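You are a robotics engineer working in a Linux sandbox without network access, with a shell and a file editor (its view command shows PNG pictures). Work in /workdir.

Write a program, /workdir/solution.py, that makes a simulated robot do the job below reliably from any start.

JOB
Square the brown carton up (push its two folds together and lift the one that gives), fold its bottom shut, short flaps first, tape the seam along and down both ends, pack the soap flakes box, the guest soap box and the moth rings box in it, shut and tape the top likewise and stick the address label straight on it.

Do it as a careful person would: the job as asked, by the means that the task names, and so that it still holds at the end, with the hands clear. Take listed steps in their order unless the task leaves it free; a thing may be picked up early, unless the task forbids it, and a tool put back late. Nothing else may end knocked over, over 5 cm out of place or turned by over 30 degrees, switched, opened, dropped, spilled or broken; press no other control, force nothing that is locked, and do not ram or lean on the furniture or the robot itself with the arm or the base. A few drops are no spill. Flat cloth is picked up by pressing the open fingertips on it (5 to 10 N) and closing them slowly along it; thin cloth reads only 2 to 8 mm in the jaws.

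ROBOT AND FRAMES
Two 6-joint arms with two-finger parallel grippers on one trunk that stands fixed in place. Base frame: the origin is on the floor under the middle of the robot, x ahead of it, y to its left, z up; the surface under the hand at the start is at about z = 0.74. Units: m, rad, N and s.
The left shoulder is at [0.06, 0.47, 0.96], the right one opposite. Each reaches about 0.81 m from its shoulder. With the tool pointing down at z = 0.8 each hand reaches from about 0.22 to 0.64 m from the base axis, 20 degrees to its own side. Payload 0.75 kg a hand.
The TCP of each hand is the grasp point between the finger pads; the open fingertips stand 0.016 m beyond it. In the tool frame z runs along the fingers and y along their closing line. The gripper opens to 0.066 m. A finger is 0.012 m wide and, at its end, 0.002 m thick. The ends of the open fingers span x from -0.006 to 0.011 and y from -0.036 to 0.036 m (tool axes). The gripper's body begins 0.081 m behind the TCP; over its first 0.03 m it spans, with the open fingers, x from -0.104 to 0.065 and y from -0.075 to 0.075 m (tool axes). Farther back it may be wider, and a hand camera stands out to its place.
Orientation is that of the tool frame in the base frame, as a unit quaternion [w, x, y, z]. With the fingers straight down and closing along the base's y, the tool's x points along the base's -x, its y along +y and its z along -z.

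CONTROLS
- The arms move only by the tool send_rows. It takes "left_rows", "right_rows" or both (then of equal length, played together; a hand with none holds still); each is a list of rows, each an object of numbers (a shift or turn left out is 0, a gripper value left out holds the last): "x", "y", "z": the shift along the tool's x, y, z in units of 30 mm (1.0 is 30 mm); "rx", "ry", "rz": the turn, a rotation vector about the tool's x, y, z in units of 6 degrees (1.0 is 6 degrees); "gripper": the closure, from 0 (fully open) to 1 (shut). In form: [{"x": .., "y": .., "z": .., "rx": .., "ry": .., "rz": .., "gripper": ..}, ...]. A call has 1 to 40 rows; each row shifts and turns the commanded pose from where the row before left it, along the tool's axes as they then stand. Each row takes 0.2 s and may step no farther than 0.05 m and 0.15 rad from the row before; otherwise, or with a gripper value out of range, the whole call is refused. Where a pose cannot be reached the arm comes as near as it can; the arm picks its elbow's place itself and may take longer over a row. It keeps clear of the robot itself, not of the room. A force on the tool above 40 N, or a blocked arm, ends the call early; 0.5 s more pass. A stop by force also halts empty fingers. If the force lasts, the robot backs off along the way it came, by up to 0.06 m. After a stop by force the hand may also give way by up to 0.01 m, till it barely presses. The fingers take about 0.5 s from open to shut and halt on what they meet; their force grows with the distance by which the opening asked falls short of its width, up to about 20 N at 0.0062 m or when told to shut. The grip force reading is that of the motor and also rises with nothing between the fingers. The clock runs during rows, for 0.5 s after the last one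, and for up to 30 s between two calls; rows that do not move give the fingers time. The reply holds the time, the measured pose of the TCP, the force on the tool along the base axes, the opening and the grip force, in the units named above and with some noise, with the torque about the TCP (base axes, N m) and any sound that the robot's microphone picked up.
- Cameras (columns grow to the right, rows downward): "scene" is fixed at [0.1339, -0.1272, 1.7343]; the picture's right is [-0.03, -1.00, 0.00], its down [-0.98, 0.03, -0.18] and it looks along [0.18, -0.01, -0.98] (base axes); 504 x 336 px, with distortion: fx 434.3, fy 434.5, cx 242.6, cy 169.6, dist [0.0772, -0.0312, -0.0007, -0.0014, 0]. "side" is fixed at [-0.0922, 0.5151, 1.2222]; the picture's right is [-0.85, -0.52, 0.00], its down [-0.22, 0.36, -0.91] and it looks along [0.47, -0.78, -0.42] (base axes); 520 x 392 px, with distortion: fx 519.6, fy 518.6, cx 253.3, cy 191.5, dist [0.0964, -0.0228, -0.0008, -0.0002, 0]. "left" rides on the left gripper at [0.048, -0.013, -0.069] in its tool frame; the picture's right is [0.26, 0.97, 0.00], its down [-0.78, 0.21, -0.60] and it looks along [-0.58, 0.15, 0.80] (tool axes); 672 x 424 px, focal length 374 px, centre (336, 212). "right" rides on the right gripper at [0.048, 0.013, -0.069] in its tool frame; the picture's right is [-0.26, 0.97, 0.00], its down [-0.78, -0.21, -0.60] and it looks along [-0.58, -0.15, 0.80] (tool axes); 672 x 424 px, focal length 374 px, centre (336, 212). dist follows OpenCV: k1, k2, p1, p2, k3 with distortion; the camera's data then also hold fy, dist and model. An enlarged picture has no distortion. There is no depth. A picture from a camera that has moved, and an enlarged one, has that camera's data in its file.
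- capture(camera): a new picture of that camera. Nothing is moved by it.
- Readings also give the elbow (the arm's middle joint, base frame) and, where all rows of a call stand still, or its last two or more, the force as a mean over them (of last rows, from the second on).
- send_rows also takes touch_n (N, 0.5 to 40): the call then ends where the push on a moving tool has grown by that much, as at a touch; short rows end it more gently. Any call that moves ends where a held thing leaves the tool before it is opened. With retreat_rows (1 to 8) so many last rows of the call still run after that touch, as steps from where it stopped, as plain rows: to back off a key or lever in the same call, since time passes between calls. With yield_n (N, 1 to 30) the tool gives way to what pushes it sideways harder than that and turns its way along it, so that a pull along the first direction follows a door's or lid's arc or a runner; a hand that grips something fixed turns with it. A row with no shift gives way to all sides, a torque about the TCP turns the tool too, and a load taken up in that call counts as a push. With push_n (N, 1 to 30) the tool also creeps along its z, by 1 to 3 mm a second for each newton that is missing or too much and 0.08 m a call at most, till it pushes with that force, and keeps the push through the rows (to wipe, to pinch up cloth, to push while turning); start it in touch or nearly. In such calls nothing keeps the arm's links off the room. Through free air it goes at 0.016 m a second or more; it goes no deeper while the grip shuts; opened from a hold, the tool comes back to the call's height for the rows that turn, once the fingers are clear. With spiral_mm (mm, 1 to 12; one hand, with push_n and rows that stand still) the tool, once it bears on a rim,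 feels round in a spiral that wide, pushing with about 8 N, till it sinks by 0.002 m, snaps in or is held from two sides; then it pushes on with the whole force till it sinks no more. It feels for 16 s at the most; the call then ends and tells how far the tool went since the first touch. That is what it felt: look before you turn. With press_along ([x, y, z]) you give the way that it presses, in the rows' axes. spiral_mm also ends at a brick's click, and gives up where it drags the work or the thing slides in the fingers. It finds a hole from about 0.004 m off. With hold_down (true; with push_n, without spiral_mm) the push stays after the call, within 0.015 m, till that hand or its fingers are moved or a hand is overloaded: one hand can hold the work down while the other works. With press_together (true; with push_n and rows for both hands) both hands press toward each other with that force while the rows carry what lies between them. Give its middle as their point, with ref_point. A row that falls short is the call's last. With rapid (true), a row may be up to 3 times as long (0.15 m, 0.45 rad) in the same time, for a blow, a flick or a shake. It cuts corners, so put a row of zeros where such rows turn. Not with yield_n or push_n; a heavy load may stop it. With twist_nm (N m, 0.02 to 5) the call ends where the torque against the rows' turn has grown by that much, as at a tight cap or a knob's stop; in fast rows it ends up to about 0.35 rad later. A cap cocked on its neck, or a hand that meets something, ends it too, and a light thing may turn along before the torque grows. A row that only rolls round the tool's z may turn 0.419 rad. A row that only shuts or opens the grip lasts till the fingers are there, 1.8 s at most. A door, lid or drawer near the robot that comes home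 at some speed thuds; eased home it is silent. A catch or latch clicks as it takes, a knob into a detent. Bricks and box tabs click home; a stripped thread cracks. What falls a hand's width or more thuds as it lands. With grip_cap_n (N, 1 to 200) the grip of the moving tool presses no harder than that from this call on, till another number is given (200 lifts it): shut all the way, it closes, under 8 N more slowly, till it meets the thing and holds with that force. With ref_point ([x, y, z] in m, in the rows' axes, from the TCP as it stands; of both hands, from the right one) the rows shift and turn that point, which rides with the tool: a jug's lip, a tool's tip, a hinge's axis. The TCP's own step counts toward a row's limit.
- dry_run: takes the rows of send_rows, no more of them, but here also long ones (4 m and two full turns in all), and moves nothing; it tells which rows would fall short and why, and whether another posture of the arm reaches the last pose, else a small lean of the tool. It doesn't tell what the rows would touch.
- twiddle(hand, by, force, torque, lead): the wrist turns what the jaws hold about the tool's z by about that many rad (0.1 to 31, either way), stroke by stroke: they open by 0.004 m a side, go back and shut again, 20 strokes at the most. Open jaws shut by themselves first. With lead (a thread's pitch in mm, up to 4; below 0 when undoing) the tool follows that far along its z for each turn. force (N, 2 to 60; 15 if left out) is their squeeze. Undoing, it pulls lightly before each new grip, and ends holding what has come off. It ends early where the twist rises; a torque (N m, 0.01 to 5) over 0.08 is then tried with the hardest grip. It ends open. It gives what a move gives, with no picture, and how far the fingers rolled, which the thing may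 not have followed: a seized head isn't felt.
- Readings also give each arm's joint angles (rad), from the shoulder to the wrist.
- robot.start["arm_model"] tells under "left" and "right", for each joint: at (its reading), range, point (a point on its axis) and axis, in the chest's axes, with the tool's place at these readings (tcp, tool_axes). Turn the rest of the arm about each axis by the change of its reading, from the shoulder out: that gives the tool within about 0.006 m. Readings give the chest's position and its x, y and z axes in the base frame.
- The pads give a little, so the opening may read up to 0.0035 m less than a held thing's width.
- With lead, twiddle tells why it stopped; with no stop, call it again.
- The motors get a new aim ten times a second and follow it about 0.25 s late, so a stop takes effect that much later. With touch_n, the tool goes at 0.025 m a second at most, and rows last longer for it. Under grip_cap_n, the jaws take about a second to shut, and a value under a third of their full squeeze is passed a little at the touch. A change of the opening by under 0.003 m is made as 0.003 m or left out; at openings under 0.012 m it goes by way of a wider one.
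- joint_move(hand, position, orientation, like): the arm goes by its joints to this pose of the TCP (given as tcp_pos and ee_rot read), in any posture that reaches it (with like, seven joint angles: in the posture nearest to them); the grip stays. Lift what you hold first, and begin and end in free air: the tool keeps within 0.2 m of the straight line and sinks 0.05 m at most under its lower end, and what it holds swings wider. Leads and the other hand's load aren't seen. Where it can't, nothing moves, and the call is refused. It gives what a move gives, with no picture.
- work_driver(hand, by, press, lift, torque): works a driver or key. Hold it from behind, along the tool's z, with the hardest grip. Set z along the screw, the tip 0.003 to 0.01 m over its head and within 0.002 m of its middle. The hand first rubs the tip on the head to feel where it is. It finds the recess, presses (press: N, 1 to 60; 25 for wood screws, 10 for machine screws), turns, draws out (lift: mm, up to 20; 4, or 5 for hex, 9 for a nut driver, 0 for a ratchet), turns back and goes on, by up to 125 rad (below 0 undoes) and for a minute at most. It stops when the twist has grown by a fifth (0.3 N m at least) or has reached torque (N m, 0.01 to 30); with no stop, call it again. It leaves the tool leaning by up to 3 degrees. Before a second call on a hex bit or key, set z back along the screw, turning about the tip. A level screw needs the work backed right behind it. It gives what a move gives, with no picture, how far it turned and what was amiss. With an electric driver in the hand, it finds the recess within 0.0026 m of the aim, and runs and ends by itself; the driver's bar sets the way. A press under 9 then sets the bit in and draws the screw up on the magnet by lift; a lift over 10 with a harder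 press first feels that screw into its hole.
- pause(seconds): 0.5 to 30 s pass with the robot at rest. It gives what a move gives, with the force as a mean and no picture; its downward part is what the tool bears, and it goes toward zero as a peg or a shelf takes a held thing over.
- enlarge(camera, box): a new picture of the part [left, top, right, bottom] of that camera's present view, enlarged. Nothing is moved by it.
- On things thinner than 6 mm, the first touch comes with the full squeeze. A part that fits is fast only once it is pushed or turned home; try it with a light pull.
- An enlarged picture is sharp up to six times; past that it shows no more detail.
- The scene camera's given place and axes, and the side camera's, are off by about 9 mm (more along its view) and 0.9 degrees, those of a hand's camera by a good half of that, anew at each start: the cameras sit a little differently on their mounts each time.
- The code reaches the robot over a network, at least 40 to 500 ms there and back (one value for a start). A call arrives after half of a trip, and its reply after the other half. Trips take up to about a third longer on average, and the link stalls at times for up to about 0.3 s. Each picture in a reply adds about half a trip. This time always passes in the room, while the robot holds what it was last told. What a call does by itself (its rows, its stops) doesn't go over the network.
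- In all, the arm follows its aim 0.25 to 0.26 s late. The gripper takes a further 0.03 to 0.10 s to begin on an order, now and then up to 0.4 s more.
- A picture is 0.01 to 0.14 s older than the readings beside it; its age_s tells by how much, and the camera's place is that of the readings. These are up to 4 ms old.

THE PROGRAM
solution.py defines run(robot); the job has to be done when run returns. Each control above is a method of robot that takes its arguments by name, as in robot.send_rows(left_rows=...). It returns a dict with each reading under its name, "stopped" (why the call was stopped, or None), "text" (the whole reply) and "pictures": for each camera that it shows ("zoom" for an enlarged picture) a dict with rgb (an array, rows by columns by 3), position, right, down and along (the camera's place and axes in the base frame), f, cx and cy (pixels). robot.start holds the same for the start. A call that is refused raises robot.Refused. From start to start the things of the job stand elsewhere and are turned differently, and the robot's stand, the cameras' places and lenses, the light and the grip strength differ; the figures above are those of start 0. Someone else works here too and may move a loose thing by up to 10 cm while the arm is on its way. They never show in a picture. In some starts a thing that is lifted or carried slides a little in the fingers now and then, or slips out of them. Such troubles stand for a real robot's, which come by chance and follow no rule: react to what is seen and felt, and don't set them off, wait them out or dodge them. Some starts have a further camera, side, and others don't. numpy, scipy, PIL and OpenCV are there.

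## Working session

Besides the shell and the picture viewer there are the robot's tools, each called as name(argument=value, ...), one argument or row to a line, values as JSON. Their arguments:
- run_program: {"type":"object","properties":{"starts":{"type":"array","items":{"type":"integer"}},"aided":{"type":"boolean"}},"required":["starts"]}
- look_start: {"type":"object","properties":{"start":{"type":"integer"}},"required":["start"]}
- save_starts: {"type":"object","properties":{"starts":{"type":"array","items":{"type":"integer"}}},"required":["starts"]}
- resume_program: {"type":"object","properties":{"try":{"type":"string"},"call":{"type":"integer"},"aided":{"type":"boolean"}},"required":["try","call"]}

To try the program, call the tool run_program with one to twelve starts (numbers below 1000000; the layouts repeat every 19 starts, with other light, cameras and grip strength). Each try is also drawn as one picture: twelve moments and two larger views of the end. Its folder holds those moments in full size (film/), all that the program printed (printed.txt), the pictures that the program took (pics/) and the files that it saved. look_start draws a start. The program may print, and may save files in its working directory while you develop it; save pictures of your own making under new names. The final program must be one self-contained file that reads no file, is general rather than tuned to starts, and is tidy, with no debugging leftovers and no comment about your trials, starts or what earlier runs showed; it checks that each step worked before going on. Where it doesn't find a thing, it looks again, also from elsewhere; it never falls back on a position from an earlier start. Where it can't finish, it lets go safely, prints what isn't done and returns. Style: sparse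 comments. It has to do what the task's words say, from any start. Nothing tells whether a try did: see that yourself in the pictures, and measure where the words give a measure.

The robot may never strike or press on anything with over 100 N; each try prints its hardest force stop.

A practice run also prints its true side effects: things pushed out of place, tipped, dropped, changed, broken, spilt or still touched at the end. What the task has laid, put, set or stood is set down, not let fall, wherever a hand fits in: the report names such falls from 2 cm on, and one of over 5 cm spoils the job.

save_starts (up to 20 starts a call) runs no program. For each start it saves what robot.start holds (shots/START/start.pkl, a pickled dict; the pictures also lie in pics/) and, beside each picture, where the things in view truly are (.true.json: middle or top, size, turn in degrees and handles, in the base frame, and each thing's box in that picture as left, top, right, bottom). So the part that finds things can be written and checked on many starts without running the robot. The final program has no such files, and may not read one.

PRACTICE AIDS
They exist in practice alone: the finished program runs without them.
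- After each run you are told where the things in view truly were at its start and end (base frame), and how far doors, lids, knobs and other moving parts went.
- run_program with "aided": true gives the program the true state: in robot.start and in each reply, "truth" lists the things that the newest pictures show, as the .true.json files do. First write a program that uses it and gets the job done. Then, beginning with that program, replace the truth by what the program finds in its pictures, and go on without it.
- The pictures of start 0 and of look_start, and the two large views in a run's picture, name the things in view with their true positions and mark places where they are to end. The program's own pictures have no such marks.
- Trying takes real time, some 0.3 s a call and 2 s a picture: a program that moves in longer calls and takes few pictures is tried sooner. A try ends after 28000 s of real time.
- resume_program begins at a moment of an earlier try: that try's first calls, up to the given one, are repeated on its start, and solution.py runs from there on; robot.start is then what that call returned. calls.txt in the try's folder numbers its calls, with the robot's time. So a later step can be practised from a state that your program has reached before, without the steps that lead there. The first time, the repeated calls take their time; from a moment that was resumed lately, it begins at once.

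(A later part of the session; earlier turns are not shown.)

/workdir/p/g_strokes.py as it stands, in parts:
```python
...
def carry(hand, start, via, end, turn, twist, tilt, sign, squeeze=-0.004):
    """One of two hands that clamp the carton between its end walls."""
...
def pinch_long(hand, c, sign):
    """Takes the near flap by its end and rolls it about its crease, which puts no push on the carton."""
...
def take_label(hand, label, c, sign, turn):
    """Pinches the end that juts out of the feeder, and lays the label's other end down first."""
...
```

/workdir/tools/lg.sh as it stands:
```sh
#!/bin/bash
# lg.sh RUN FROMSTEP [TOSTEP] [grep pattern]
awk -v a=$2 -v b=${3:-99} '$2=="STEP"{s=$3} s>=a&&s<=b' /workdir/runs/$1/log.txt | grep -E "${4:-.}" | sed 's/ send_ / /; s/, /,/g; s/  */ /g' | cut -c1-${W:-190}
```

run_program(
  starts=[1,2,3,4,5,6,7,8,9,10,11,12],
  aided=true,
)

```text
start 1: the program ran to its end; ended at 1567 s after 778 calls; force stops 0; side effects: none; picture: runs/078_start1/film.png
truly, at the start (base frame, m): brown carton middle [0.424, -0.168, 0.742], turned -107.0 degrees; soap flakes box middle [0.466, 0.095, 0.77], turned -91.0 degrees; brown carton inside top [0.384, -0.156, 0.818], turned -107.0 degrees; guest soap box middle [0.436, 0.196, 0.76], turned -29.0 degrees; moth rings box middle [0.283, 0.086, 0.771], turned -85.0 degrees; address label middle [0.601, 0.123, 0.815], turned -106.0 degrees; brown carton front bottom flap middle [0.342, -0.143, 0.742], turned to 0.0 degrees (shut 90.0, open 0.0); brown carton left wall middle [0.433, -0.139, 0.748], turned to 2.0 degrees (shut 90.0, open 0.0); brown carton left bottom flap middle [0.354, -0.115, 0.748], turned to 0.0 degrees (shut 90.0, open 0.0);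 brown carton back wall middle [0.381, -0.312, 0.751], turned to 178.0 degrees (shut 90.0, open 0.0); brown carton back bottom flap middle [0.298, -0.287, 0.751], turned to 0.0 degrees (shut 90.0, open 0.0); brown carton right wall middle [0.372, -0.341, 0.744], turned to 2.0 degrees (shut 90.0, open 0.0); brown carton right bottom flap middle [0.293, -0.317, 0.744], turned to -0.0 degrees (shut 90.0, open 0.0); brown carton left top flap middle [0.512, -0.163, 0.748], turned to 0.0 degrees (shut 90.0, open 0.0); brown carton front top flap middle [0.507, -0.193, 0.742], turned to 0.0 degrees (shut 90.0, open 0.0); brown carton back top flap middle [0.464, -0.337, 0.751], turned to 0.0 degrees (shut 90.0, open 0.0)
truly, at the end (base frame, m): brown carton middle [0.438, -0.11, 0.79], turned -91.0 degrees; soap flakes box middle [0.373, -0.149, 0.777], turned -89.0 degrees; brown carton inside top [0.361, -0.109, 0.748], turned -91.0 degrees; guest soap box middle [0.334, -0.074, 0.767], turned -91.0 degrees; moth rings box middle [0.403, -0.077, 0.778], turned 180.0 degrees; address label middle [0.328, -0.108, 0.84], turned 178.0 degrees
truly, parts that move: brown carton front bottom flap turns from 90 (shut) to 0 (open) degrees: 0 at the start, -5.6 to 90.4 on the way, 90 at the end; brown carton left wall turns from 90 (shut) to 0 (open) degrees: 2 at the start, 2 to 93.5 on the way, 89.6 at the end; brown carton left bottom flap turns from 90 (shut) to 0 (open) degrees: 0 at the start, 0 to 93.8 on the way, 89.7 at the end; brown carton back wall turns from 90 (shut) to 0 (open) degrees: 178 at the start, 86.6 to 178 on the way, 90.4 at the end; brown carton back bottom flap turns from 90 (shut) to 0 (open) degrees: 0 at the start, -4.2 to 90.3 on the way,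 90 at the end; brown carton right wall turns from 90 (shut) to 0 (open) degrees: 2 at the start, 2 to 93.4 on the way, 89.6 at the end; brown carton right bottom flap turns from 90 (shut) to 0 (open) degrees: -0 at the start, -0 to 93.3 on the way, 89.7 at the end; brown carton left top flap turns from 90 (shut) to 0 (open) degrees: 0 at the start, -54 to 94.2 on the way, 89.9 at the end
finished | call 778 real 2570

start 2: the program ran to its end; ended at 1623 s after 791 calls; force stops 0; side effects: none; picture: runs/078_start2/film.png
truly, at the start (base frame, m): soap flakes box middle [0.399, 0.102, 0.77], turned -42.0 degrees; brown carton inside top [0.348, -0.162, 0.818], turned -85.0 degrees; guest soap box middle [0.362, 0.256, 0.76], turned 177.0 degrees; moth rings box middle [0.247, 0.169, 0.771], turned -84.0 degrees; address label middle [0.54, 0.149, 0.815], turned -90.0 degrees; brown carton left wall middle [0.388, -0.129, 0.748], turned to 2.0 degrees (shut 90.0, open 0.0); brown carton left bottom flap middle [0.306, -0.136, 0.748], turned to 0.0 degrees (shut 90.0, open 0.0); brown carton front bottom flap middle [0.304, -0.166, 0.742], turned to 0.0 degrees (shut 90.0, open 0.0); brown carton back wall middle [0.402, -0.308, 0.751], turned to 178.0 degrees (shut 90.0, open 0.0); brown carton back bottom flap middle [0.316, -0.315, 0.751], turned to 0.0 degrees (shut 90.0, open 0.0); brown carton left top flap middle [0.47, -0.122, 0.748], turned to 0.0 degrees (shut 90.0, open 0.0); brown carton front top flap middle [0.476, -0.152, 0.742], turned to 0.0 degrees (shut 90.0, open 0.0); brown carton right wall middle [0.405, -0.339, 0.744], turned to 2.0 degrees (shut 90.0, open 0.0); label feeder middle [0.566, 0.149, 0.777],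 turned -90.0 degrees; brown carton back top flap middle [0.488, -0.302, 0.751], turned to 0.0 degrees (shut 90.0, open 0.0); brown carton right bottom flap middle [0.322, -0.345, 0.744], turned to -0.0 degrees (shut 90.0, open 0.0)
truly, at the end (base frame, m): brown carton middle [0.432, -0.11, 0.79], turned -91.0 degrees; soap flakes box middle [0.369, -0.148, 0.777], turned 89.0 degrees; brown carton inside top [0.356, -0.108, 0.748], turned -91.0 degrees; guest soap box middle [0.326, -0.072, 0.767], turned 90.0 degrees; moth rings box middle [0.397, -0.082, 0.778], turned 179.0 degrees; address label middle [0.328, -0.101, 0.84], turned 179.0 degrees; red tape gun middle [0.448, -0.479, 0.769], turned -13.0 degrees
truly, parts that move: brown carton left wall turns from 90 (shut) to 0 (open) degrees: 2 at the start, 2 to 92.8 on the way, 89.4 at the end; brown carton left bottom flap turns from 90 (shut) to 0 (open) degrees: 0 at the start, 0 to 93.7 on the way, 89.7 at the end; brown carton front bottom flap turns from 90 (shut) to 0 (open) degrees: 0 at the start, -5.5 to 90.4 on the way, 90 at the end; brown carton back wall turns from 90 (shut) to 0 (open) degrees: 178 at the start, 87.2 to 178 on the way, 90.6 at the end; brown carton back bottom flap turns from 90 (shut) to 0 (open) degrees: 0 at the start, -1.7 to 90.3 on the way, 90 at the end; brown carton left top flap turns from 90 (shut) to 0 (open) degrees: 0 at the start, -52.3 to 90 on the way, 89.9 at the end; brown carton front top flap turns from 90 (shut) to 0 (open) degrees: 0 at the start, -47.4 to 90.3 on the way, 90.2 at the end; brown carton right wall turns from 90 (shut) to 0 (open) degrees: 2 at the start, 2 to 92.8 on the way, 89.4 at the end
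542 pack_box.away the moth rings box is not to be seen; trying again
finished | call 791 real 2584

start 3: the program ran to its end; ended at 1870 s after 961 calls; force stops 4, the hardest at 42 N; side effects: none; picture: runs/078_start3/film.png
truly, at the start (base frame, m): soap flakes box middle [0.317, 0.153, 0.77], turned -96.0 degrees; brown carton inside top [0.272, -0.063, 0.818], turned -81.0 degrees; guest soap box middle [0.281, 0.281, 0.76], turned 80.0 degrees; moth rings box middle [0.222, 0.181, 0.771], turned -79.0 degrees; address label middle [0.473, 0.24, 0.815], turned -116.0 degrees; brown carton left wall middle [0.309, -0.027, 0.748], turned to 2.0 degrees (shut 90.0, open 0.0); brown carton left top flap middle [0.39, -0.014, 0.748], turned to 0.0 degrees (shut 90.0, open 0.0); brown carton front top flap middle [0.399, -0.044, 0.742], turned to 0.0 degrees (shut 90.0, open 0.0); brown carton left bottom flap middle [0.227, -0.04, 0.748], turned to 0.0 degrees (shut 90.0, open 0.0); brown carton front bottom flap middle [0.228, -0.07, 0.742], turned to 0.0 degrees (shut 90.0, open 0.0); brown carton back wall middle [0.336, -0.205, 0.751], turned to 178.0 degrees (shut 90.0, open 0.0); brown carton back top flap middle [0.422, -0.192, 0.751], turned to 0.0 degrees (shut 90.0, open 0.0); brown carton right wall middle [0.341, -0.235, 0.744], turned to 2.0 degrees (shut 90.0, open 0.0); brown carton back bottom flap middle [0.251, -0.218, 0.751], turned to 0.0 degrees (shut 90.0, open 0.0); brown carton right top flap middle [0.422, -0.222, 0.744], turned to -0.0 degrees (shut 90.0, open 0.0); label feeder middle [0.496, 0.229, 0.777], turned -116.0 degrees
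truly, at the end (base frame, m): brown carton middle [0.431, -0.106, 0.79], turned -91.0 degrees; soap flakes box middle [0.365, -0.147, 0.777], turned -91.0 degrees; brown carton inside top [0.355, -0.106, 0.748], turned -91.0 degrees; guest soap box middle [0.326, -0.072, 0.767], turned 89.0 degrees; moth rings box middle [0.397, -0.073, 0.778], turned 179.0 degrees; address label middle [0.325, -0.1, 0.84], turned 179.0 degrees
truly, parts that move: brown carton left wall turns from 90 (shut) to 0 (open) degrees: 2 at the start, 2 to 92.6 on the way, 88.1 at the end; brown carton left top flap turns from 90 (shut) to 0 (open) degrees: 0 at the start, -55.5 to 90 on the way, 89.9 at the end; brown carton front top flap turns from 90 (shut) to 0 (open) degrees: 0 at the start, -48.3 to 90.3 on the way, 90.2 at the end; brown carton left bottom flap turns from 90 (shut) to 0 (open) degrees: 0 at the start, 0 to 91.9 on the way, 89.7 at the end; brown carton front bottom flap turns from 90 (shut) to 0 (open) degrees: 0 at the start, -2.5 to 90.3 on the way, 90 at the end; brown carton back wall turns from 90 (shut) to 0 (open) degrees: 178 at the start, 87.4 to 178 on the way, 91.9 at the end; brown carton back top flap turns from 90 (shut) to 0 (open) degrees: 0 at the start, -45.3 to 90.3 on the way, 90.2 at the end; brown carton right wall turns from 90 (shut) to 0 (open) degrees: 2 at the start, 2 to 92.6 on the way, 88.1 at the end
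182 stop_fold.squeeze a hand was stopped; trying again
451 carry.near a hand was stopped; trying again
513 carry.near a hand was stopped; trying again
762 carry.clamp a hand was stopped; trying again
finished | call 961 real 2902

start 4: the simulator could not run this start; take another

start 5: the program ran to its end; ended at 1726 s after 841 calls; force stops 0; side effects: none; picture: runs/078_start5/film.png
truly, at the start (base frame, m): brown carton middle [0.295, -0.076, 0.742], turned -76.0 degrees; soap flakes box middle [0.325, 0.109, 0.77], turned 108.0 degrees; brown carton inside top [0.254, -0.087, 0.818], turned -76.0 degrees; guest soap box middle [0.33, 0.199, 0.76], turned -111.0 degrees; moth rings box middle [0.229, 0.177, 0.771], turned -105.0 degrees; address label middle [0.487, 0.167, 0.815], turned -85.0 degrees; label feeder middle [0.513, 0.17, 0.777], turned -85.0 degrees; brown carton back wall middle [0.331, -0.222, 0.751], turned to 178.0 degrees (shut 90.0, open 0.0); brown carton back top flap middle [0.415, -0.201, 0.751], turned to 0.0 degrees (shut 90.0, open 0.0); brown carton left top flap middle [0.367, -0.027, 0.748], turned to 0.0 degrees (shut 90.0, open 0.0); brown carton left wall middle [0.287, -0.047, 0.748], turned to 2.0 degrees (shut 90.0, open 0.0); brown carton front top flap middle [0.379, -0.055, 0.742], turned to 0.0 degrees (shut 90.0, open 0.0); brown carton back bottom flap middle [0.247, -0.243, 0.751], turned to 0.0 degrees (shut 90.0, open 0.0); brown carton front bottom flap middle [0.211, -0.097, 0.742], turned to 0.0 degrees (shut 90.0, open 0.0); brown carton left bottom flap middle [0.207, -0.067, 0.748], turned to 0.0 degrees (shut 90.0, open 0.0); carton leaflet middle [0.584, -0.128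, 0.873], turned -89.0 degrees
truly, at the end (base frame, m): brown carton middle [0.416, -0.107, 0.79], turned -91.0 degrees; soap flakes box middle [0.353, -0.148, 0.777], turned 89.0 degrees; brown carton inside top [0.339, -0.106, 0.748], turned -91.0 degrees; guest soap box middle [0.308, -0.073, 0.767], turned -91.0 degrees; moth rings box middle [0.383, -0.074, 0.778], turned 179.0 degrees; address label middle [0.312, -0.106, 0.84], turned 179.0 degrees; red tape gun middle [0.445, -0.485, 0.769], turned 2.0 degrees
truly, parts that move: brown carton back wall turns from 90 (shut) to 0 (open) degrees: 178 at the start, 88.6 to 178 on the way, 90.7 at the end; brown carton back top flap turns from 90 (shut) to 0 (open) degrees: 0 at the start, -43.9 to 90.4 on the way, 90.2 at the end; brown carton left top flap turns from 90 (shut) to 0 (open) degrees: 0 at the start, -55.2 to 93.2 on the way, 89.8 at the end; brown carton left wall turns from 90 (shut) to 0 (open) degrees: 2 at the start, 2 to 91.4 on the way, 89.3 at the end; brown carton front top flap turns from 90 (shut) to 0 (open) degrees: 0 at the start, -47.2 to 90.3 on the way, 90.1 at the end; brown carton back bottom flap turns from 90 (shut) to 0 (open) degrees: 0 at the start, -5.5 to 90.3 on the way, 90 at the end; brown carton front bottom flap turns from 90 (shut) to 0 (open) degrees: 0 at the start, -5.1 to 90.4 on the way, 90 at the end; brown carton left bottom flap turns from 90 (shut) to 0 (open) degrees: 0 at the start, 0 to 94.7 on the way, 89.7 at the end
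463 pack_box.near the soap flakes box has moved; trying again
finished | call 841 real 2752

start 6: the program ran to its end; ended at 1579 s after 773 calls; force stops 0; side effects: none; picture: runs/078_start6/film.png
truly, at the start (base frame, m): brown carton middle [0.375, -0.055, 0.742], turned -94.0 degrees; soap flakes box middle [0.381, 0.119, 0.77], turned -148.0 degrees; brown carton inside top [0.333, -0.052, 0.818], turned -94.0 degrees; guest soap box middle [0.365, 0.24, 0.76], turned 172.0 degrees; moth rings box middle [0.243, 0.165, 0.771], turned -102.0 degrees; address label middle [0.513, 0.165, 0.815], turned -86.0 degrees; brown carton left wall middle [0.377, -0.025, 0.748], turned to 2.0 degrees (shut 90.0, open 0.0); brown carton left bottom flap middle [0.295, -0.02, 0.748], turned to 0.0 degrees (shut 90.0, open 0.0); brown carton front bottom flap middle [0.289, -0.05, 0.742], turned to 0.0 degrees (shut 90.0, open 0.0); brown carton back wall middle [0.366, -0.205, 0.751], turned to 178.0 degrees (shut 90.0, open 0.0); brown carton left top flap middle [0.46, -0.031, 0.748], turned to 0.0 degrees (shut 90.0, open 0.0); brown carton back bottom flap middle [0.279, -0.199, 0.751], turned to 0.0 degrees (shut 90.0, open 0.0); brown carton front top flap middle [0.462, -0.061, 0.742], turned to 0.0 degrees (shut 90.0, open 0.0); brown carton right wall middle [0.364, -0.235, 0.744], turned to 2.0 degrees (shut 90.0, open 0.0); brown carton back top flap middle [0.452, -0.211, 0.751], turned to 0.0 degrees (shut 90.0, open 0.0); brown carton right bottom flap middle [0.281, -0.229, 0.744], turned to -0.0 degrees (shut 90.0, open 0.0)
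truly, at the end (base frame, m): brown carton middle [0.433, -0.102, 0.79], turned -90.0 degrees; soap flakes box middle [0.368, -0.144, 0.777], turned -90.0 degrees; brown carton inside top [0.356, -0.103, 0.748], turned -90.0 degrees; guest soap box middle [0.326, -0.07, 0.767], turned 89.0 degrees; moth rings box middle [0.396, -0.077, 0.778], turned -90.0 degrees; address label middle [0.326, -0.1, 0.84], turned -180.0 degrees; red tape gun middle [0.385, -0.465, 0.769], turned 1.0 degrees
truly, parts that move: brown carton left wall turns from 90 (shut) to 0 (open) degrees: 2 at the start, 2 to 91.2 on the way, 87.4 at the end; brown carton left bottom flap turns from 90 (shut) to 0 (open) degrees: 0 at the start, 0 to 93.6 on the way, 89.7 at the end; brown carton front bottom flap turns from 90 (shut) to 0 (open) degrees: 0 at the start, -2.9 to 90.4 on the way, 90 at the end; brown carton back wall turns from 90 (shut) to 0 (open) degrees: 178 at the start, 88.8 to 178 on the way, 92.6 at the end; brown carton left top flap turns from 90 (shut) to 0 (open) degrees: 0 at the start, -54.9 to 90 on the way, 89.9 at the end; brown carton back bottom flap turns from 90 (shut) to 0 (open) degrees: 0 at the start, -5.2 to 90.3 on the way, 90 at the end; brown carton front top flap turns from 90 (shut) to 0 (open) degrees: 0 at the start, -47.4 to 90.3 on the way, 90.2 at the end; brown carton right wall turns from 90 (shut) to 0 (open) degrees: 2 at the start, 2 to 91.2 on the way, 87.4 at the end
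523 pack_box.away the moth rings box is not to be seen; trying again
finished | call 773 real 2590

start 7: the program ran to its end; ended at 1675 s after 892 calls; force stops 2, the hardest at 40 N; side effects: none; picture: runs/078_start7/film.png
truly, at the start (base frame, m): brown carton middle [0.422, -0.251, 0.742], turned -97.0 degrees; soap flakes box middle [0.399, -0.053, 0.77], turned 38.0 degrees; brown carton inside top [0.38, -0.246, 0.818], turned -97.0 degrees; guest soap box middle [0.402, 0.087, 0.76], turned -6.0 degrees; moth rings box middle [0.301, 0.048, 0.771], turned 85.0 degrees; address label middle [0.536, 0.014, 0.815], turned -71.0 degrees; label feeder middle [0.561, 0.022, 0.777], turned -71.0 degrees; brown carton back bottom flap middle [0.319, -0.389, 0.751], turned to 0.0 degrees (shut 90.0, open 0.0); brown carton front bottom flap middle [0.336, -0.24, 0.742], turned to 0.0 degrees (shut 90.0, open 0.0); brown carton left bottom flap middle [0.344, -0.211, 0.748], turned to 0.0 degrees (shut 90.0, open 0.0); brown carton back wall middle [0.404, -0.399, 0.751], turned to 178.0 degrees (shut 90.0, open 0.0); brown carton right bottom flap middle [0.319, -0.42, 0.744], turned to -0.0 degrees (shut 90.0, open 0.0); brown carton left wall middle [0.426, -0.221, 0.748], turned to 2.0 degrees (shut 90.0, open 0.0); brown carton right wall middle [0.401, -0.43, 0.744], turned to 2.0 degrees (shut 90.0, open 0.0); brown carton back top flap middle [0.49, -0.41, 0.751], turned to 0.0 degrees (shut 90.0, open 0.0); brown carton front top flap middle [0.508, -0.261, 0.742], turned to 0.0 degrees (shut 90.0, open 0.0)
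truly, at the end (base frame, m): brown carton middle [0.467, -0.162, 0.79], turned -103.0 degrees; address label middle [0.536, 0.014, 0.815], turned -71.0 degrees; brown carton right top flap middle [0.375, -0.215, 0.834], turned to 89.9 degrees (shut 90.0, open 0.0); brown carton left top flap middle [0.408, -0.081, 0.834], turned to 89.9 degrees (shut 90.0, open 0.0); brown carton right wall middle [0.368, -0.252, 0.79], turned to 87.4 degrees (shut 90.0, open 0.0); brown carton left wall middle [0.414, -0.044, 0.79], turned to 87.4 degrees (shut 90.0, open 0.0); brown carton front top flap middle [0.43, -0.153, 0.838], turned to 90.2 degrees (shut 90.0, open 0.0); brown carton back top flap middle [0.353, -0.143, 0.838], turned to 90.2 degrees (shut 90.0, open 0.0); label feeder middle [0.561, 0.022, 0.777], turned -71.0 degrees; brown carton back wall middle [0.316, -0.135, 0.79], turned to 92.6 degrees (shut 90.0, open 0.0); carton leaflet middle [0.66, -0.299, 0.873], turned -99.0 degrees; brown carton back bottom flap middle [0.353, -0.143, 0.742], turned to 90.0 degrees (shut 90.0, open 0.0); red tape gun middle [0.378, -0.636, 0.769], turned -11.0 degrees
truly, parts that move: brown carton back bottom flap turns from 90 (shut) to 0 (open) degrees: 0 at the start, -1.9 to 90.3 on the way, 90 at the end; brown carton front bottom flap turns from 90 (shut) to 0 (open) degrees: 0 at the start, -5.4 to 90.4 on the way, 90 at the end; brown carton left bottom flap turns from 90 (shut) to 0 (open) degrees: 0 at the start, 0 to 93.5 on the way, 89.7 at the end; brown carton back wall turns from 90 (shut) to 0 (open) degrees: 178 at the start, 88.1 to 178 on the way, 92.6 at the end; brown carton right bottom flap turns from 90 (shut) to 0 (open) degrees: -0 at the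 start, -0 to 93.6 on the way, 89.7 at the end; brown carton left wall turns from 90 (shut) to 0 (open) degrees: 2 at the start, 2 to 91.9 on the way, 87.4 at the end; brown carton right wall turns from 90 (shut) to 0 (open) degrees: 2 at the start, 2 to 91.9 on the way, 87.4 at the end; brown carton back top flap turns from 90 (shut) to 0 (open) degrees: 0 at the start, -46.1 to 90.3 on the way, 90.2 at the end
710 take_label.near a hand was stopped; trying again
767 take_label.lay the address label is not to be seen; trying again
817 take_label.near a hand was stopped; trying again
865 take_label.go the left hand cannot reach where it has to go; trying again
13 stick the label on: IndexError('list index out of range') | call 892 real 2731

start 8: the program ran to its end; ended at 1573 s after 809 calls; force stops 0; side effects: none; picture: runs/078_start8/film.png
truly, at the start (base frame, m): brown carton middle [0.39, -0.2, 0.742], turned -90.0 degrees; soap flakes box middle [0.393, 0.028, 0.77], turned -172.0 degrees; brown carton inside top [0.348, -0.2, 0.818], turned -90.0 degrees; guest soap box middle [0.339, 0.153, 0.76], turned 6.0 degrees; moth rings box middle [0.275, 0.06, 0.771], turned -90.0 degrees; address label middle [0.494, 0.06, 0.815], turned -90.0 degrees; label feeder middle [0.52, 0.06, 0.777], turned -90.0 degrees; brown carton left bottom flap middle [0.308, -0.17, 0.748], turned to 0.0 degrees (shut 90.0, open 0.0); brown carton front bottom flap middle [0.304, -0.2, 0.742], turned to 0.0 degrees (shut 90.0, open 0.0); brown carton left wall middle [0.39, -0.17, 0.748], turned to 2.0 degrees (shut 90.0, open 0.0); brown carton left top flap middle [0.473, -0.17, 0.748], turned to 0.0 degrees (shut 90.0, open 0.0); brown carton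 back bottom flap middle [0.304, -0.35, 0.751], turned to 0.0 degrees (shut 90.0, open 0.0); brown carton back wall middle [0.39, -0.35, 0.751], turned to 178.0 degrees (shut 90.0, open 0.0); brown carton front top flap middle [0.477, -0.2, 0.742], turned to 0.0 degrees (shut 90.0, open 0.0); brown carton right bottom flap middle [0.308, -0.38, 0.744], turned to -0.0 degrees (shut 90.0, open 0.0); brown carton back top flap middle [0.477, -0.35, 0.751], turned to 0.0 degrees (shut 90.0, open 0.0)
truly, at the end (base frame, m): brown carton middle [0.422, -0.117, 0.79], turned -91.0 degrees; soap flakes box middle [0.358, -0.158, 0.79], turned -90.0 degrees; brown carton inside top [0.345, -0.116, 0.748], turned -91.0 degrees; guest soap box middle [0.317, -0.081, 0.767], turned -91.0 degrees; moth rings box middle [0.388, -0.09, 0.778], turned 180.0 degrees; address label middle [0.315, -0.113, 0.84], turned 179.0 degrees; red tape gun middle [0.411, -0.57, 0.769], turned 1.0 degrees
truly, parts that move: brown carton left bottom flap turns from 90 (shut) to 0 (open) degrees: 0 at the start, 0 to 92.8 on the way, 89.7 at the end; brown carton front bottom flap turns from 90 (shut) to 0 (open) degrees: 0 at the start, -5.7 to 90.4 on the way, 90 at the end; brown carton left wall turns from 90 (shut) to 0 (open) degrees: 2 at the start, 2 to 92 on the way, 89.5 at the end; brown carton left top flap turns from 90 (shut) to 0 (open) degrees: 0 at the start, -54.4 to 90 on the way, 89.9 at the end; brown carton back bottom flap turns from 90 (shut) to 0 (open) degrees: 0 at the start, -5.8 to 90.3 on the way, 90 at the end; brown carton back wall turns from 90 (shut) to 0 (open) degrees: 178 at the start, 88 to 178 on the way, 90.5 at the end; brown carton front top flap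 turns from 90 (shut) to 0 (open) degrees: 0 at the start, -45.1 to 90.3 on the way, 90.2 at the end; brown carton right bottom flap turns from 90 (shut) to 0 (open) degrees: -0 at the start, -0 to 93.2 on the way, 89.7 at the end
142 park_box.around the soap flakes box is not in the hand; trying again
finished | call 809 real 2632

start 9: the simulator could not run this start; take another

start 10: the program ran to its end; ended at 1768 s after 802 calls; force stops 0; side effects: none; picture: runs/078_start10/film.png
truly, at the start (base frame, m): brown carton middle [0.423, -0.125, 0.742], turned -118.0 degrees; soap flakes box middle [0.401, 0.093, 0.77], turned -168.0 degrees; brown carton inside top [0.386, -0.105, 0.818], turned -118.0 degrees; guest soap box middle [0.402, 0.199, 0.76], turned -47.0 degrees; moth rings box middle [0.302, 0.177, 0.771], turned 36.0 degrees; address label middle [0.517, 0.182, 0.815], turned -98.0 degrees; brown carton back wall middle [0.354, -0.257, 0.751], turned to 178.0 degrees (shut 90.0, open 0.0); brown carton back bottom flap middle [0.277, -0.217, 0.751], turned to 0.0 degrees (shut 90.0, open 0.0); brown carton left wall middle [0.437, -0.098, 0.748], turned to 2.0 degrees (shut 90.0, open 0.0); brown carton front bottom flap middle [0.347, -0.085, 0.742], turned to 0.0 degrees (shut 90.0, open 0.0); brown carton back top flap middle [0.43, -0.297, 0.751], turned to 0.0 degrees (shut 90.0, open 0.0); brown carton left bottom flap middle [0.364, -0.06, 0.748], turned to 0.0 degrees (shut 90.0, open 0.0); brown carton front top flap middle [0.5, -0.165, 0.742], turned to 0.0 degrees (shut 90.0, open 0.0); brown carton right bottom flap middle [0.267, -0.246, 0.744], turned to -0.0 degrees (shut 90.0, open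 0.0); brown carton left top flap middle [0.51, -0.136, 0.748], turned to 0.0 degrees (shut 90.0, open 0.0); carton leaflet middle [0.686, -0.181, 0.873], turned -93.0 degrees
truly, at the end (base frame, m): brown carton middle [0.431, -0.139, 0.79], turned -91.0 degrees; soap flakes box middle [0.366, -0.178, 0.777], turned 89.0 degrees; brown carton inside top [0.354, -0.137, 0.748], turned -91.0 degrees; guest soap box middle [0.325, -0.104, 0.767], turned 89.0 degrees; moth rings box middle [0.397, -0.106, 0.778], turned -92.0 degrees; address label middle [0.323, -0.133, 0.84], turned 179.0 degrees; red tape gun middle [0.395, -0.504, 0.769], turned -19.0 degrees
truly, parts that move: brown carton back wall turns from 90 (shut) to 0 (open) degrees: 178 at the start, 87.8 to 178 on the way, 91.3 at the end; brown carton back bottom flap turns from 90 (shut) to 0 (open) degrees: 0 at the start, -4.8 to 90.3 on the way, 90 at the end; brown carton left wall turns from 90 (shut) to 0 (open) degrees: 2 at the start, 2 to 92.2 on the way, 88.7 at the end; brown carton front bottom flap turns from 90 (shut) to 0 (open) degrees: 0 at the start, -2.6 to 90.4 on the way, 90 at the end; brown carton back top flap turns from 90 (shut) to 0 (open) degrees: 0 at the start, -43.9 to 90.3 on the way, 90.2 at the end; brown carton left bottom flap turns from 90 (shut) to 0 (open) degrees: 0 at the start, 0 to 93.8 on the way, 89.7 at the end; brown carton front top flap turns from 90 (shut) to 0 (open) degrees: 0 at the start, -48.7 to 90.3 on the way, 90.2 at the end; brown carton right bottom flap turns from 90 (shut) to 0 (open) degrees: -0 at the start, -0 to 94.2 on the way, 89.7 at the end
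139 park_box.near the moth rings box has moved; trying again
finished | call 802 real 2729

start 11: the program ran to its end; ended at 1768 s after 896 calls; force stops 1, the hardest at 44 N; side effects: none; picture: runs/078_start11/film.png
truly, at the start (base frame, m): brown carton middle [0.468, 0.016, 0.742], turned -83.0 degrees; soap flakes box middle [0.45, 0.187, 0.77], turned -127.0 degrees; brown carton inside top [0.426, 0.011, 0.818], turned -83.0 degrees; guest soap box middle [0.391, 0.293, 0.76], turned 154.0 degrees; moth rings box middle [0.321, 0.185, 0.771], turned -93.0 degrees; address label middle [0.608, 0.225, 0.815], turned -94.0 degrees; brown carton back bottom flap middle [0.4, -0.143, 0.751], turned to 0.0 degrees (shut 90.0, open 0.0); brown carton front bottom flap middle [0.382, 0.006, 0.742], turned to 0.0 degrees (shut 90.0, open 0.0); brown carton left bottom flap middle [0.383, 0.036, 0.748], turned to 0.0 degrees (shut 90.0, open 0.0); brown carton back wall middle [0.486, -0.133, 0.751], turned to 178.0 degrees (shut 90.0, open 0.0); brown carton left wall middle [0.465, 0.046, 0.748], turned to 2.0 degrees (shut 90.0, open 0.0); brown carton back top flap middle [0.571, -0.123, 0.751], turned to 0.0 degrees (shut 90.0, open 0.0); brown carton left top flap middle [0.547, 0.056, 0.748], turned to 0.0 degrees (shut 90.0, open 0.0); brown carton front top flap middle [0.554, 0.026, 0.742], turned to 0.0 degrees (shut 90.0, open 0.0); label feeder middle [0.634, 0.224, 0.777], turned -94.0 degrees; carton leaflet middle [0.75, -0.109, 0.873], turned -101.0 degrees
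truly, at the end (base frame, m): brown carton middle [0.472, -0.091, 0.79], turned -125.0 degrees; soap flakes box middle [0.395, -0.088, 0.777], turned -125.0 degrees; brown carton inside top [0.409, -0.047, 0.748], turned -125.0 degrees; guest soap box middle [0.403, -0.001, 0.767], turned 55.0 degrees; moth rings box middle [0.458, -0.048, 0.778], turned -34.0 degrees; address label middle [0.608, 0.225, 0.815], turned -94.0 degrees; brown carton left top flap middle [0.469, 0.039, 0.872], turned to 3.5 degrees (shut 90.0, open 0.0); brown carton back top flap middle [0.342, -0.001, 0.876], turned to -6.0 degrees (shut 90.0, open 0.0); brown carton right top flap middle [0.366, -0.108, 0.855], turned to 57.6 degrees (shut 90.0, open 0.0); brown carton front top flap middle [0.483, -0.099, 0.874], turned to -21.7 degrees (shut 90.0, open 0.0); brown carton left wall middle [0.47, 0.041, 0.79], turned to 89.5 degrees (shut 90.0, open 0.0); brown carton right wall middle [0.347, -0.134, 0.79], turned to 89.5 degrees (shut 90.0, open 0.0); brown carton back wall middle [0.346, -0.003, 0.79], turned to 90.5 degrees (shut 90.0, open 0.0); brown carton left bottom flap middle [0.448, 0.009, 0.745], turned to 89.7 degrees (shut 90.0, open 0.0); brown carton right bottom flap middle [0.369, -0.103, 0.745], turned to 89.7 degrees (shut 90.0, open 0.0); brown carton back bottom flap middle [0.377, -0.025, 0.742], turned to 90.0 degrees (shut 90.0, open 0.0)
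truly, parts that move: brown carton back bottom flap turns from 90 (shut) to 0 (open) degrees: 0 at the start, -4.2 to 90.3 on the way, 90 at the end; brown carton front bottom flap turns from 90 (shut) to 0 (open) degrees: 0 at the start, -4.3 to 90.3 on the way, 90 at the end; brown carton left bottom flap turns from 90 (shut) to 0 (open) degrees: 0 at the start, 0 to 90.1 on the way, 89.7 at the end; brown carton back wall turns from 90 (shut) to 0 (open) degrees: 178 at the start, 89.6 to 178 on the way, 90.5 at the end; brown carton left wall turns from 90 (shut) to 0 (open) degrees: 2 at the start, 2 to 90.4 on the way, 89.5 at the end; brown carton back top flap turns from 90 (shut) to 0 (open) degrees: 0 at the start, -46.3 to 3.9 on the way, -6 at the end; brown carton left top flap turns from 90 (shut) to 0 (open) degrees: 0 at the start, -55.2 to 19.4 on the way, 3.5 at the end; brown carton front top flap turns from 90 (shut) to 0 (open) degrees: 0 at the start, -47.6 to 2.1 on the way, -21.7 at the end
400 to watch tape is missing on the left; trying again
654 pack_box.away the moth rings box is not to be seen; trying again
736 pinch_long.fold a hand was stopped; trying again
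798 to carry no room for the left hand to work; trying again
829 to carry no room for the left hand to work; trying again
860 to carry no room for the left hand to work; trying again
891 to carry no room for the left hand to work
11 fold the top shut: Trouble('it failed five times') | call 896 real 2665

start 12: the program ran to its end; ended at 2313 s after 1169 calls; force stops 0; side effects: none; picture: runs/078_start12/film.png
truly, at the start (base frame, m): brown carton middle [0.477, -0.179, 0.742], turned -82.0 degrees; soap flakes box middle [0.41, 0.114, 0.77], turned -94.0 degrees; brown carton inside top [0.435, -0.185, 0.818], turned -82.0 degrees; guest soap box middle [0.448, 0.23, 0.76], turned -92.0 degrees; moth rings box middle [0.322, 0.153, 0.771], turned -96.0 degrees; address label middle [0.553, 0.154, 0.815], turned -76.0 degrees; brown carton left bottom flap middle [0.391, -0.161, 0.748], turned to 0.0 degrees (shut 90.0, open 0.0); label feeder middle [0.578, 0.16, 0.777], turned -76.0 degrees; brown carton front bottom flap middle [0.391, -0.192, 0.742], turned to 0.0 degrees (shut 90.0, open 0.0); brown carton left wall middle [0.472, -0.15, 0.748], turned to 2.0 degrees (shut 90.0, open 0.0); brown carton back bottom flap middle [0.413, -0.34, 0.751], turned to 0.0 degrees (shut 90.0, open 0.0); brown carton left top flap middle [0.554, -0.138, 0.748], turned to 0.0 degrees (shut 90.0, open 0.0); brown carton right bottom flap middle [0.421, -0.369, 0.744], turned to -0.0 degrees (shut 90.0, open 0.0); brown carton front top flap middle [0.562, -0.167, 0.742], turned to 0.0 degrees (shut 90.0, open 0.0); brown carton back wall middle [0.498, -0.328, 0.751], turned to 178.0 degrees (shut 90.0, open 0.0)
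truly, at the end (base frame, m): brown carton middle [0.441, -0.105, 0.79], turned -91.0 degrees; address label middle [0.553, 0.154, 0.815], turned -76.0 degrees; brown carton right top flap middle [0.361, -0.175, 0.834], turned to 90.0 degrees (shut 90.0, open 0.0); brown carton left top flap middle [0.367, -0.037, 0.834], turned to 90.0 degrees (shut 90.0, open 0.0); brown carton right wall middle [0.362, -0.213, 0.79], turned to 87.5 degrees (shut 90.0, open 0.0); brown carton left wall middle [0.367, 0.001, 0.79], turned to 87.5 degrees (shut 90.0, open 0.0); brown carton back top flap middle [0.326, -0.108, 0.838], turned to 90.3 degrees (shut 90.0, open 0.0); brown carton front top flap middle [0.403, -0.104, 0.838], turned to 90.1 degrees (shut 90.0, open 0.0); brown carton back wall middle [0.288, -0.108, 0.79], turned to 92.5 degrees (shut 90.0, open 0.0); label feeder middle [0.578, 0.16, 0.777], turned -76.0 degrees; red tape gun middle [0.495, -0.495, 0.769], turned -11.0 degrees; carton leaflet middle [0.724, -0.145, 0.873], turned -87.0 degrees
truly, parts that move: brown carton left bottom flap turns from 90 (shut) to 0 (open) degrees: 0 at the start, 0 to 92.1 on the way, 89.7 at the end; brown carton front bottom flap turns from 90 (shut) to 0 (open) degrees: 0 at the start, -6.2 to 90.3 on the way, 90 at the end; brown carton left wall turns from 90 (shut) to 0 (open) degrees: 2 at the start, 2 to 92.7 on the way, 87.5 at the end; brown carton back bottom flap turns from 90 (shut) to 0 (open) degrees: 0 at the start, -5.1 to 90.3 on the way, 90 at the end; brown carton left top flap turns from 90 (shut) to 0 (open) degrees: 0 at the start, -55.5 to 90 on the way, 90 at the end; brown carton right bottom flap turns from 90 (shut) to 0 (open) degrees: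 -0 at the start, -0 to 92.3 on the way, 89.7 at the end; brown carton front top flap turns from 90 (shut) to 0 (open) degrees: 0 at the start, -46.2 to 90.3 on the way, 90.1 at the end; brown carton back wall turns from 90 (shut) to 0 (open) degrees: 178 at the start, 87.3 to 178 on the way, 92.5 at the end
470 pack_box.near the soap flakes box has moved; trying again
671 to watch the flaps stand open; trying again
868 to watch tape is missing on the left; trying again
942 to watch tape is missing on the left; trying again
1016 to watch tape is missing on the left; trying again
1090 to watch tape is missing on the left; trying again
1164 to watch tape is missing on the left
12 tape the top: Trouble('it failed five times') | call 1169 real 3349
```

```bash
cd /workdir
W=190 tools/lg.sh 078_start7 13 13 'LOOK|READY|NOTE|STOP|take_label' | head -24; echo; W=190 tools/lg.sh 078_start11 11 11 | head -42
```

```text
698 LOOK#76 label feeder 541,12,-70.7 -> 541,11,-70.9 share 0.92 slr | T [0.561,0.022,0.777] -71.0 t0
699 to take_label L[2,-3,-1] w25.5
700 to take_label L[0,0,2] w25.5
701 to take_label joint L[1,-1,2] w25.5
702 to take_label L[0,-2,4] w25.5
702 READY take_label left {'sign': 1,'turn': -25} 15
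705 LOOK#77 carton 355,-108,-90.7 w93 n89 r90 f92 l90 -> 355,-107,-90.6 w92 n89 r90 f92 l90 share 0.87 sr | T [0.428,-0.104,0.79] -90.0 t90 w87/87 F90 R90 B90 L90
709 LOOK#78 address label 541,11,-70.9 -> 541,11,-70.8 share 0.93 slr | T [0.536,0.014,0.815] -71.0 t0
710 take_label.near L[3,-6,0] w25.5
710 STOP send_rows stopped in row 6 (left hand): the force on the tool passed its limit at 40 N (the readings are from after the stop); the commanded pose is now the measured one []
710 NOTE take_label.near a hand was stopped; trying again
725 READY watch left {'side': 0,'steep': 48,'flip': 1} 15
726 READY watch right {'side': 0,'steep': 48,'flip': 1} 15
730 LOOK#79 carton 374,-131,-91.9 w92 n89 r90 f93 l90 -> 375,-132,-91.9 w92 n88 r90 f92 l90 share 0.89 slr | T [0.448,-0.129,0.79] -92.0 t90 w87/87 F90 R90 B90 L90
734 LOOK#80 label feeder 541,12,-70.5 -> 542,11,-70.8 share 0.84 slr | T [0.561,0.022,0.777] -71.0 t0
735 to take_label L[-7,8,-3] w25.5
736 to take_label L[2,-1,3] w25.5
737 to take_label joint L[1,-1,2] w25.5
738 to take_label L[0,-1,1] w25.5
738 READY take_label left {'sign': 1,'turn': -25} 15
742 LOOK#81 carton 375,-132,-91.9 w92 n89 r90 f88 l90 -> 375,-131,-91.9 w92 n90 r90 f92 l90 share 0.90 slr | T [0.448,-0.129,0.79] -92.0 t90 w87/? F90 R90 B90 L90
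746 LOOK#82 address label 542,11,-70.8 -> 541,11,-70.9 share 0.84 slr | T [0.536,0.014,0.815] -71.0 t0
747 take_label.near L[-5,10,7] w25.5
751 LOOK#83 address label 541,11,-70.9 -> 541,11,-70.8 share 0.87 slr | T [0.536,0.014,0.815] -71.0 t0

689 STEP 11 fold the top shut clock 1351 real 2260
690 to carry L[0,-1,2] w65.8
691 to carry R[4,1,-6] w65.8
691 READY carry left {'twist': -18,'tilt': 7,'sign': -1} 15 carry right {'twist': -18,'tilt': 7,'sign': -1} 15
693 LOOK#68 carton 370,4,-95.6 w90 n-22 r-24 f-23 l53 -> 370,4,-95.7 w89 n-22 r-24 f-22 l53 share 0.67 s | T [0.441,-0.006,0.79] -96.0 t90 w90/90 F-22 R-25 B-21 L-26
694 carry.near L[-6,3,4] w65.8 R[-4,-2,5] w65.8
695 carry.clamp L[-6,18,8] w65.9 R[-8,-20,10] w65.9
696 carry.clamp L[-5,21,7] w65.9 R[-9,-23,10] w65.9
697 carry.clamp L[-6,25,8] w65.9 R[-10,-25,11] w65.9
698 carry.lift L[8,15,-10] w65.4 R[3,-14,-9] w65.4
699 carry.go L[-4,17,3] w65.4 R[3,-12,-9] w65.4
700 carry.lower L[-2,22,5] w65.8 R[-10,-23,11] w65.9
701 carry.free L[3,-2,-2] w65.8 R[2,3,-8] w65.8
702 carry.away L[6,-3,-4] w65.8 R[4,2,-5] w65.8
704 LOOK#69 carton 373,-1,-99.0 w90 n-22 r-24 f-23 l53 -> 371,-0,-99.8 w89 n-22 r-24 f-22 l55 share 0.64 s | T [0.442,-0.015,0.79] -100.0 t90 w90/90 F-22 R-25 B-21 L-26
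705 to hold_short L[0,1,-5] w65.8
706 to hold_short R[1,0,-3] w65.8
706 READY hold_short left {'sign': 1} 15 span_shorts right {} 15
710 LOOK#70 carton 371,-0,-99.8 w89 n-22 r-24 f-22 l55 -> 371,-0,-100.1 w90 n-22 r-24 f-22 l54 share 0.67 slr | T [0.442,-0.015,0.79] -100.0 t90 w90/90 F-22 R-25 B-21 L-26
711 hold_short.near L[2,0,2] w65.8 R[1,2,4] w65.8
712 hold_short.half L[-6,4,2] w65.8
713 hold_short.fold L[-4,4,6] w65.9
717 LOOK#71 carton 371,-0,-100.1 w88 n-22 r-24 f-22 l90 -> 368,-14,-100.5 w89 n-22 r-25 f-22 l91 share 0.70 slr | T [0.439,-0.032,0.79] -101.0 t90 w90/90 F-22 R-25 B-21 L-30
718 span_shorts.half R[-9,-11,1] w65.9
719 span_shorts.fold R[2,1,5] w65.8
723 LOOK#72 carton 368,-14,-100.5 w90 n-22 r90 f-22 l90 -> 368,-16,-100.9 w89 n-21 r89 f-23 l91 share 0.69 slr | T [0.439,-0.032,0.79] -101.0 t90 w90/90 F-22 R86 B-21 L-30
724 span_shorts.span R[-8,-13,3] w65.8
725 hold_short.away L[-1,0,-5] w65.8
726 to pinch_long L[7,-3,-2] w49.8
727 to pinch_long L[8,-2,-3] w49.8
728 to pinch_long joint L[8,-5,-3] w49.8
729 to pinch_long L[5,-4,-4] w49.8
729 READY pinch_long left {'sign': 1} 15
732 LOOK#73 carton 368,-16,-100.9 w89 n-21 r89 f-23 l91 -> 368,-16,-100.7 w89 n-22 r88 f-22 l91 share 0.59 sr | T [0.439,-0.032,0.79] -101.0 t90 w90/90 F-22 R92 B-21 L-26
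733 pinch_long.near L[-7,8,14] w49.9
734 pinch_long.around L[-3,3,10] w50.4
735 pinch_long.around L[0,0,17] w5.9
736 pinch_long.fold L[1,-1,2] w0.0
736 STOP send_rows stopped in row 23 (left hand): the force on the tool passed its limit at 44 N (the readings are from after the stop); the commanded pose is now the measured one []
736 NOTE pinch_long.fold a hand was stopped; trying again
737 recover R[-6,-9,-5] w65.8
738 recover joint L[2,-2,-1] w0.0
```

```bash
cd /workdir && W=175 tools/lg.sh 078_start3 2 2 'LOOK|NOTE|STOP|squeeze|down' | sed -n 4,14p; echo; awk '$1>=440 && $1<=453 || $1>=505 && $1<=514 || $1>=755 && $1<=763' runs/078_start3/log.txt | grep -v ' to ' | sed 's/ send_ / /; s/, /,/g; s/  */ /g' | cut -c1-175; for s in 2 6 11; do grep -B3 'moth rings box is not' runs/078_start$s/log.txt | grep LOOK | cut -c1-170; done
```

```text
174 LOOK#11 carton 330,-31,-89.5 w2 n0 r0 f0 l0 -> 330,-30,-89.5 w2 n0 r0 f0 l0 share 0.94 slr | T [0.331,-0.031,0.742] -90.0 t0 w2/2 F0 R-0 B? L0
176 stop_fold.down L[-5,7,6] w66.0 R[0,0,3] w66.0
177 stop_fold.squeeze L[-8,18,8] w65.8 R[-4,-16,2] w66.0
178 stop_fold.squeeze L[-6,19,13] w65.8 R[5,-13,-7] w66.0
179 stop_fold.squeeze L[-8,26,16] w65.8 R[1,-18,-4] w66.0
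180 stop_fold.squeeze L[1,18,17] w66.0 R[3,-25,-1] w66.0
181 stop_fold.squeeze L[0,9,6] w66.0 R[1,-29,1] w66.0
182 stop_fold.squeeze L[-3,4,2] w65.8 R[2,2,1] w66.0
182 STOP send_rows stopped in row 4 (right hand): the force on the tool passed its limit at 40 N (the readings are from after the stop); the commanded pose is now the measured
182 NOTE stop_fold.squeeze a hand was stopped; trying again
208 LOOK#12 carton 335,-24,-88.7 w2 n0 r0 f0 l0 -> 335,-24,-88.7 w2 n0 r0 f0 l0 share 0.98 slr | T [0.336,-0.024,0.742] -89.0 t0 w2/2 F-0 R-0 B0 L0

442 LOOK#39 carton 340,-92,-90.0 w88 n87 r89 f87 l90 -> 340,-92,-91.2 w89 n89 r89 f90 l90 share 0.89 sl | T [0.264,-0.09,0.864] -91.0 t90 w88/88 F90 R90 B90 L90
446 READY carry left {'twist': 36,'tilt': 7,'sign': 1} 6 carry right {'twist': -36,'tilt': 7,'sign': 1} 10
450 LOOK#40 carton 340,-92,-91.2 w89 n89 r89 f90 l90 -> 340,-92,-90.6 w88 n90 r89 f90 l90 share 0.89 slr | T [0.264,-0.09,0.864] -91.0 t90 w88/88 F90 R90 B90 L90
451 carry.near L[-4,4,6] w66.0 R[4,0,-6] w65.8
451 STOP send_rows stopped in row 7 (left hand): the force on the tool passed its limit at 40 N (the readings are from after the stop); the commanded pose is now the measured 
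451 NOTE carry.near a hand was stopped; trying again
452 recover joint R[-2,0,-1] w65.8
453 recover R[2,2,-5] w65.8
508 READY carry left {'twist': 36,'tilt': 7,'sign': 1} 7 carry right {'twist': -36,'tilt': 7,'sign': 1} 11
512 LOOK#42 carton 341,-93,-91.0 w88 n89 r88 f87 l90 -> 340,-92,-90.6 w88 n89 r88 f90 l90 share 0.89 slr | T [0.264,-0.09,0.864] -91.0 t90 w88/88 F90 R90 B90 L90
513 carry.near L[2,-3,-1] w66.0 R[4,1,-7] w65.8
513 STOP send_rows stopped in row 8 (left hand): the force on the tool passed its limit at 42 N (the readings are from after the stop); the commanded pose is now the measured 
513 NOTE carry.near a hand was stopped; trying again
514 recover joint R[-1,0,-4] w65.8
756 READY carry left {'twist': -18,'tilt': 14,'sign': -1} 12 carry right {'twist': -18,'tilt': 14,'sign': -1} 12
760 LOOK#68 carton 322,-14,-88.0 w91 n53 r81 f43 l88 -> 323,-14,-88.0 w91 n54 r79 f43 l82 share 0.91 slr | T [0.4,-0.011,0.79] -88.0 t90 w88/88 F43 R88 B52 L88
761 carry.near L[-3,2,4] w66.0 R[-3,-2,4] w65.8
762 carry.clamp L[-1,4,2] w66.0 R[-1,-1,2] w66.0
762 STOP send_rows stopped in row 8 (left hand): the force on the tool passed its limit at 40 N (the readings are from after the stop); the commanded pose is now the measured 
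762 NOTE carry.clamp a hand was stopped; trying again
763 recover joint R[-2,-3,-2] w65.8
542 LOOK#55 moth rings box 372,28,-88.2 -> 372,28,-88.2 share 0.00 ssl | T [0.374, 0.025, 0.778] -179.0 t0
523 LOOK#53 moth rings box 368,26,-87.1 -> 368,26,-87.1 share 0.00 ssl | T [0.367, 0.025, 0.778] -87.0 t2
654 LOOK#66 moth rings box 416,33,-95.9 -> 416,33,-95.9 share 0.00 ssl | T [0.408, 0.03, 0.778] -6.0 t0
```

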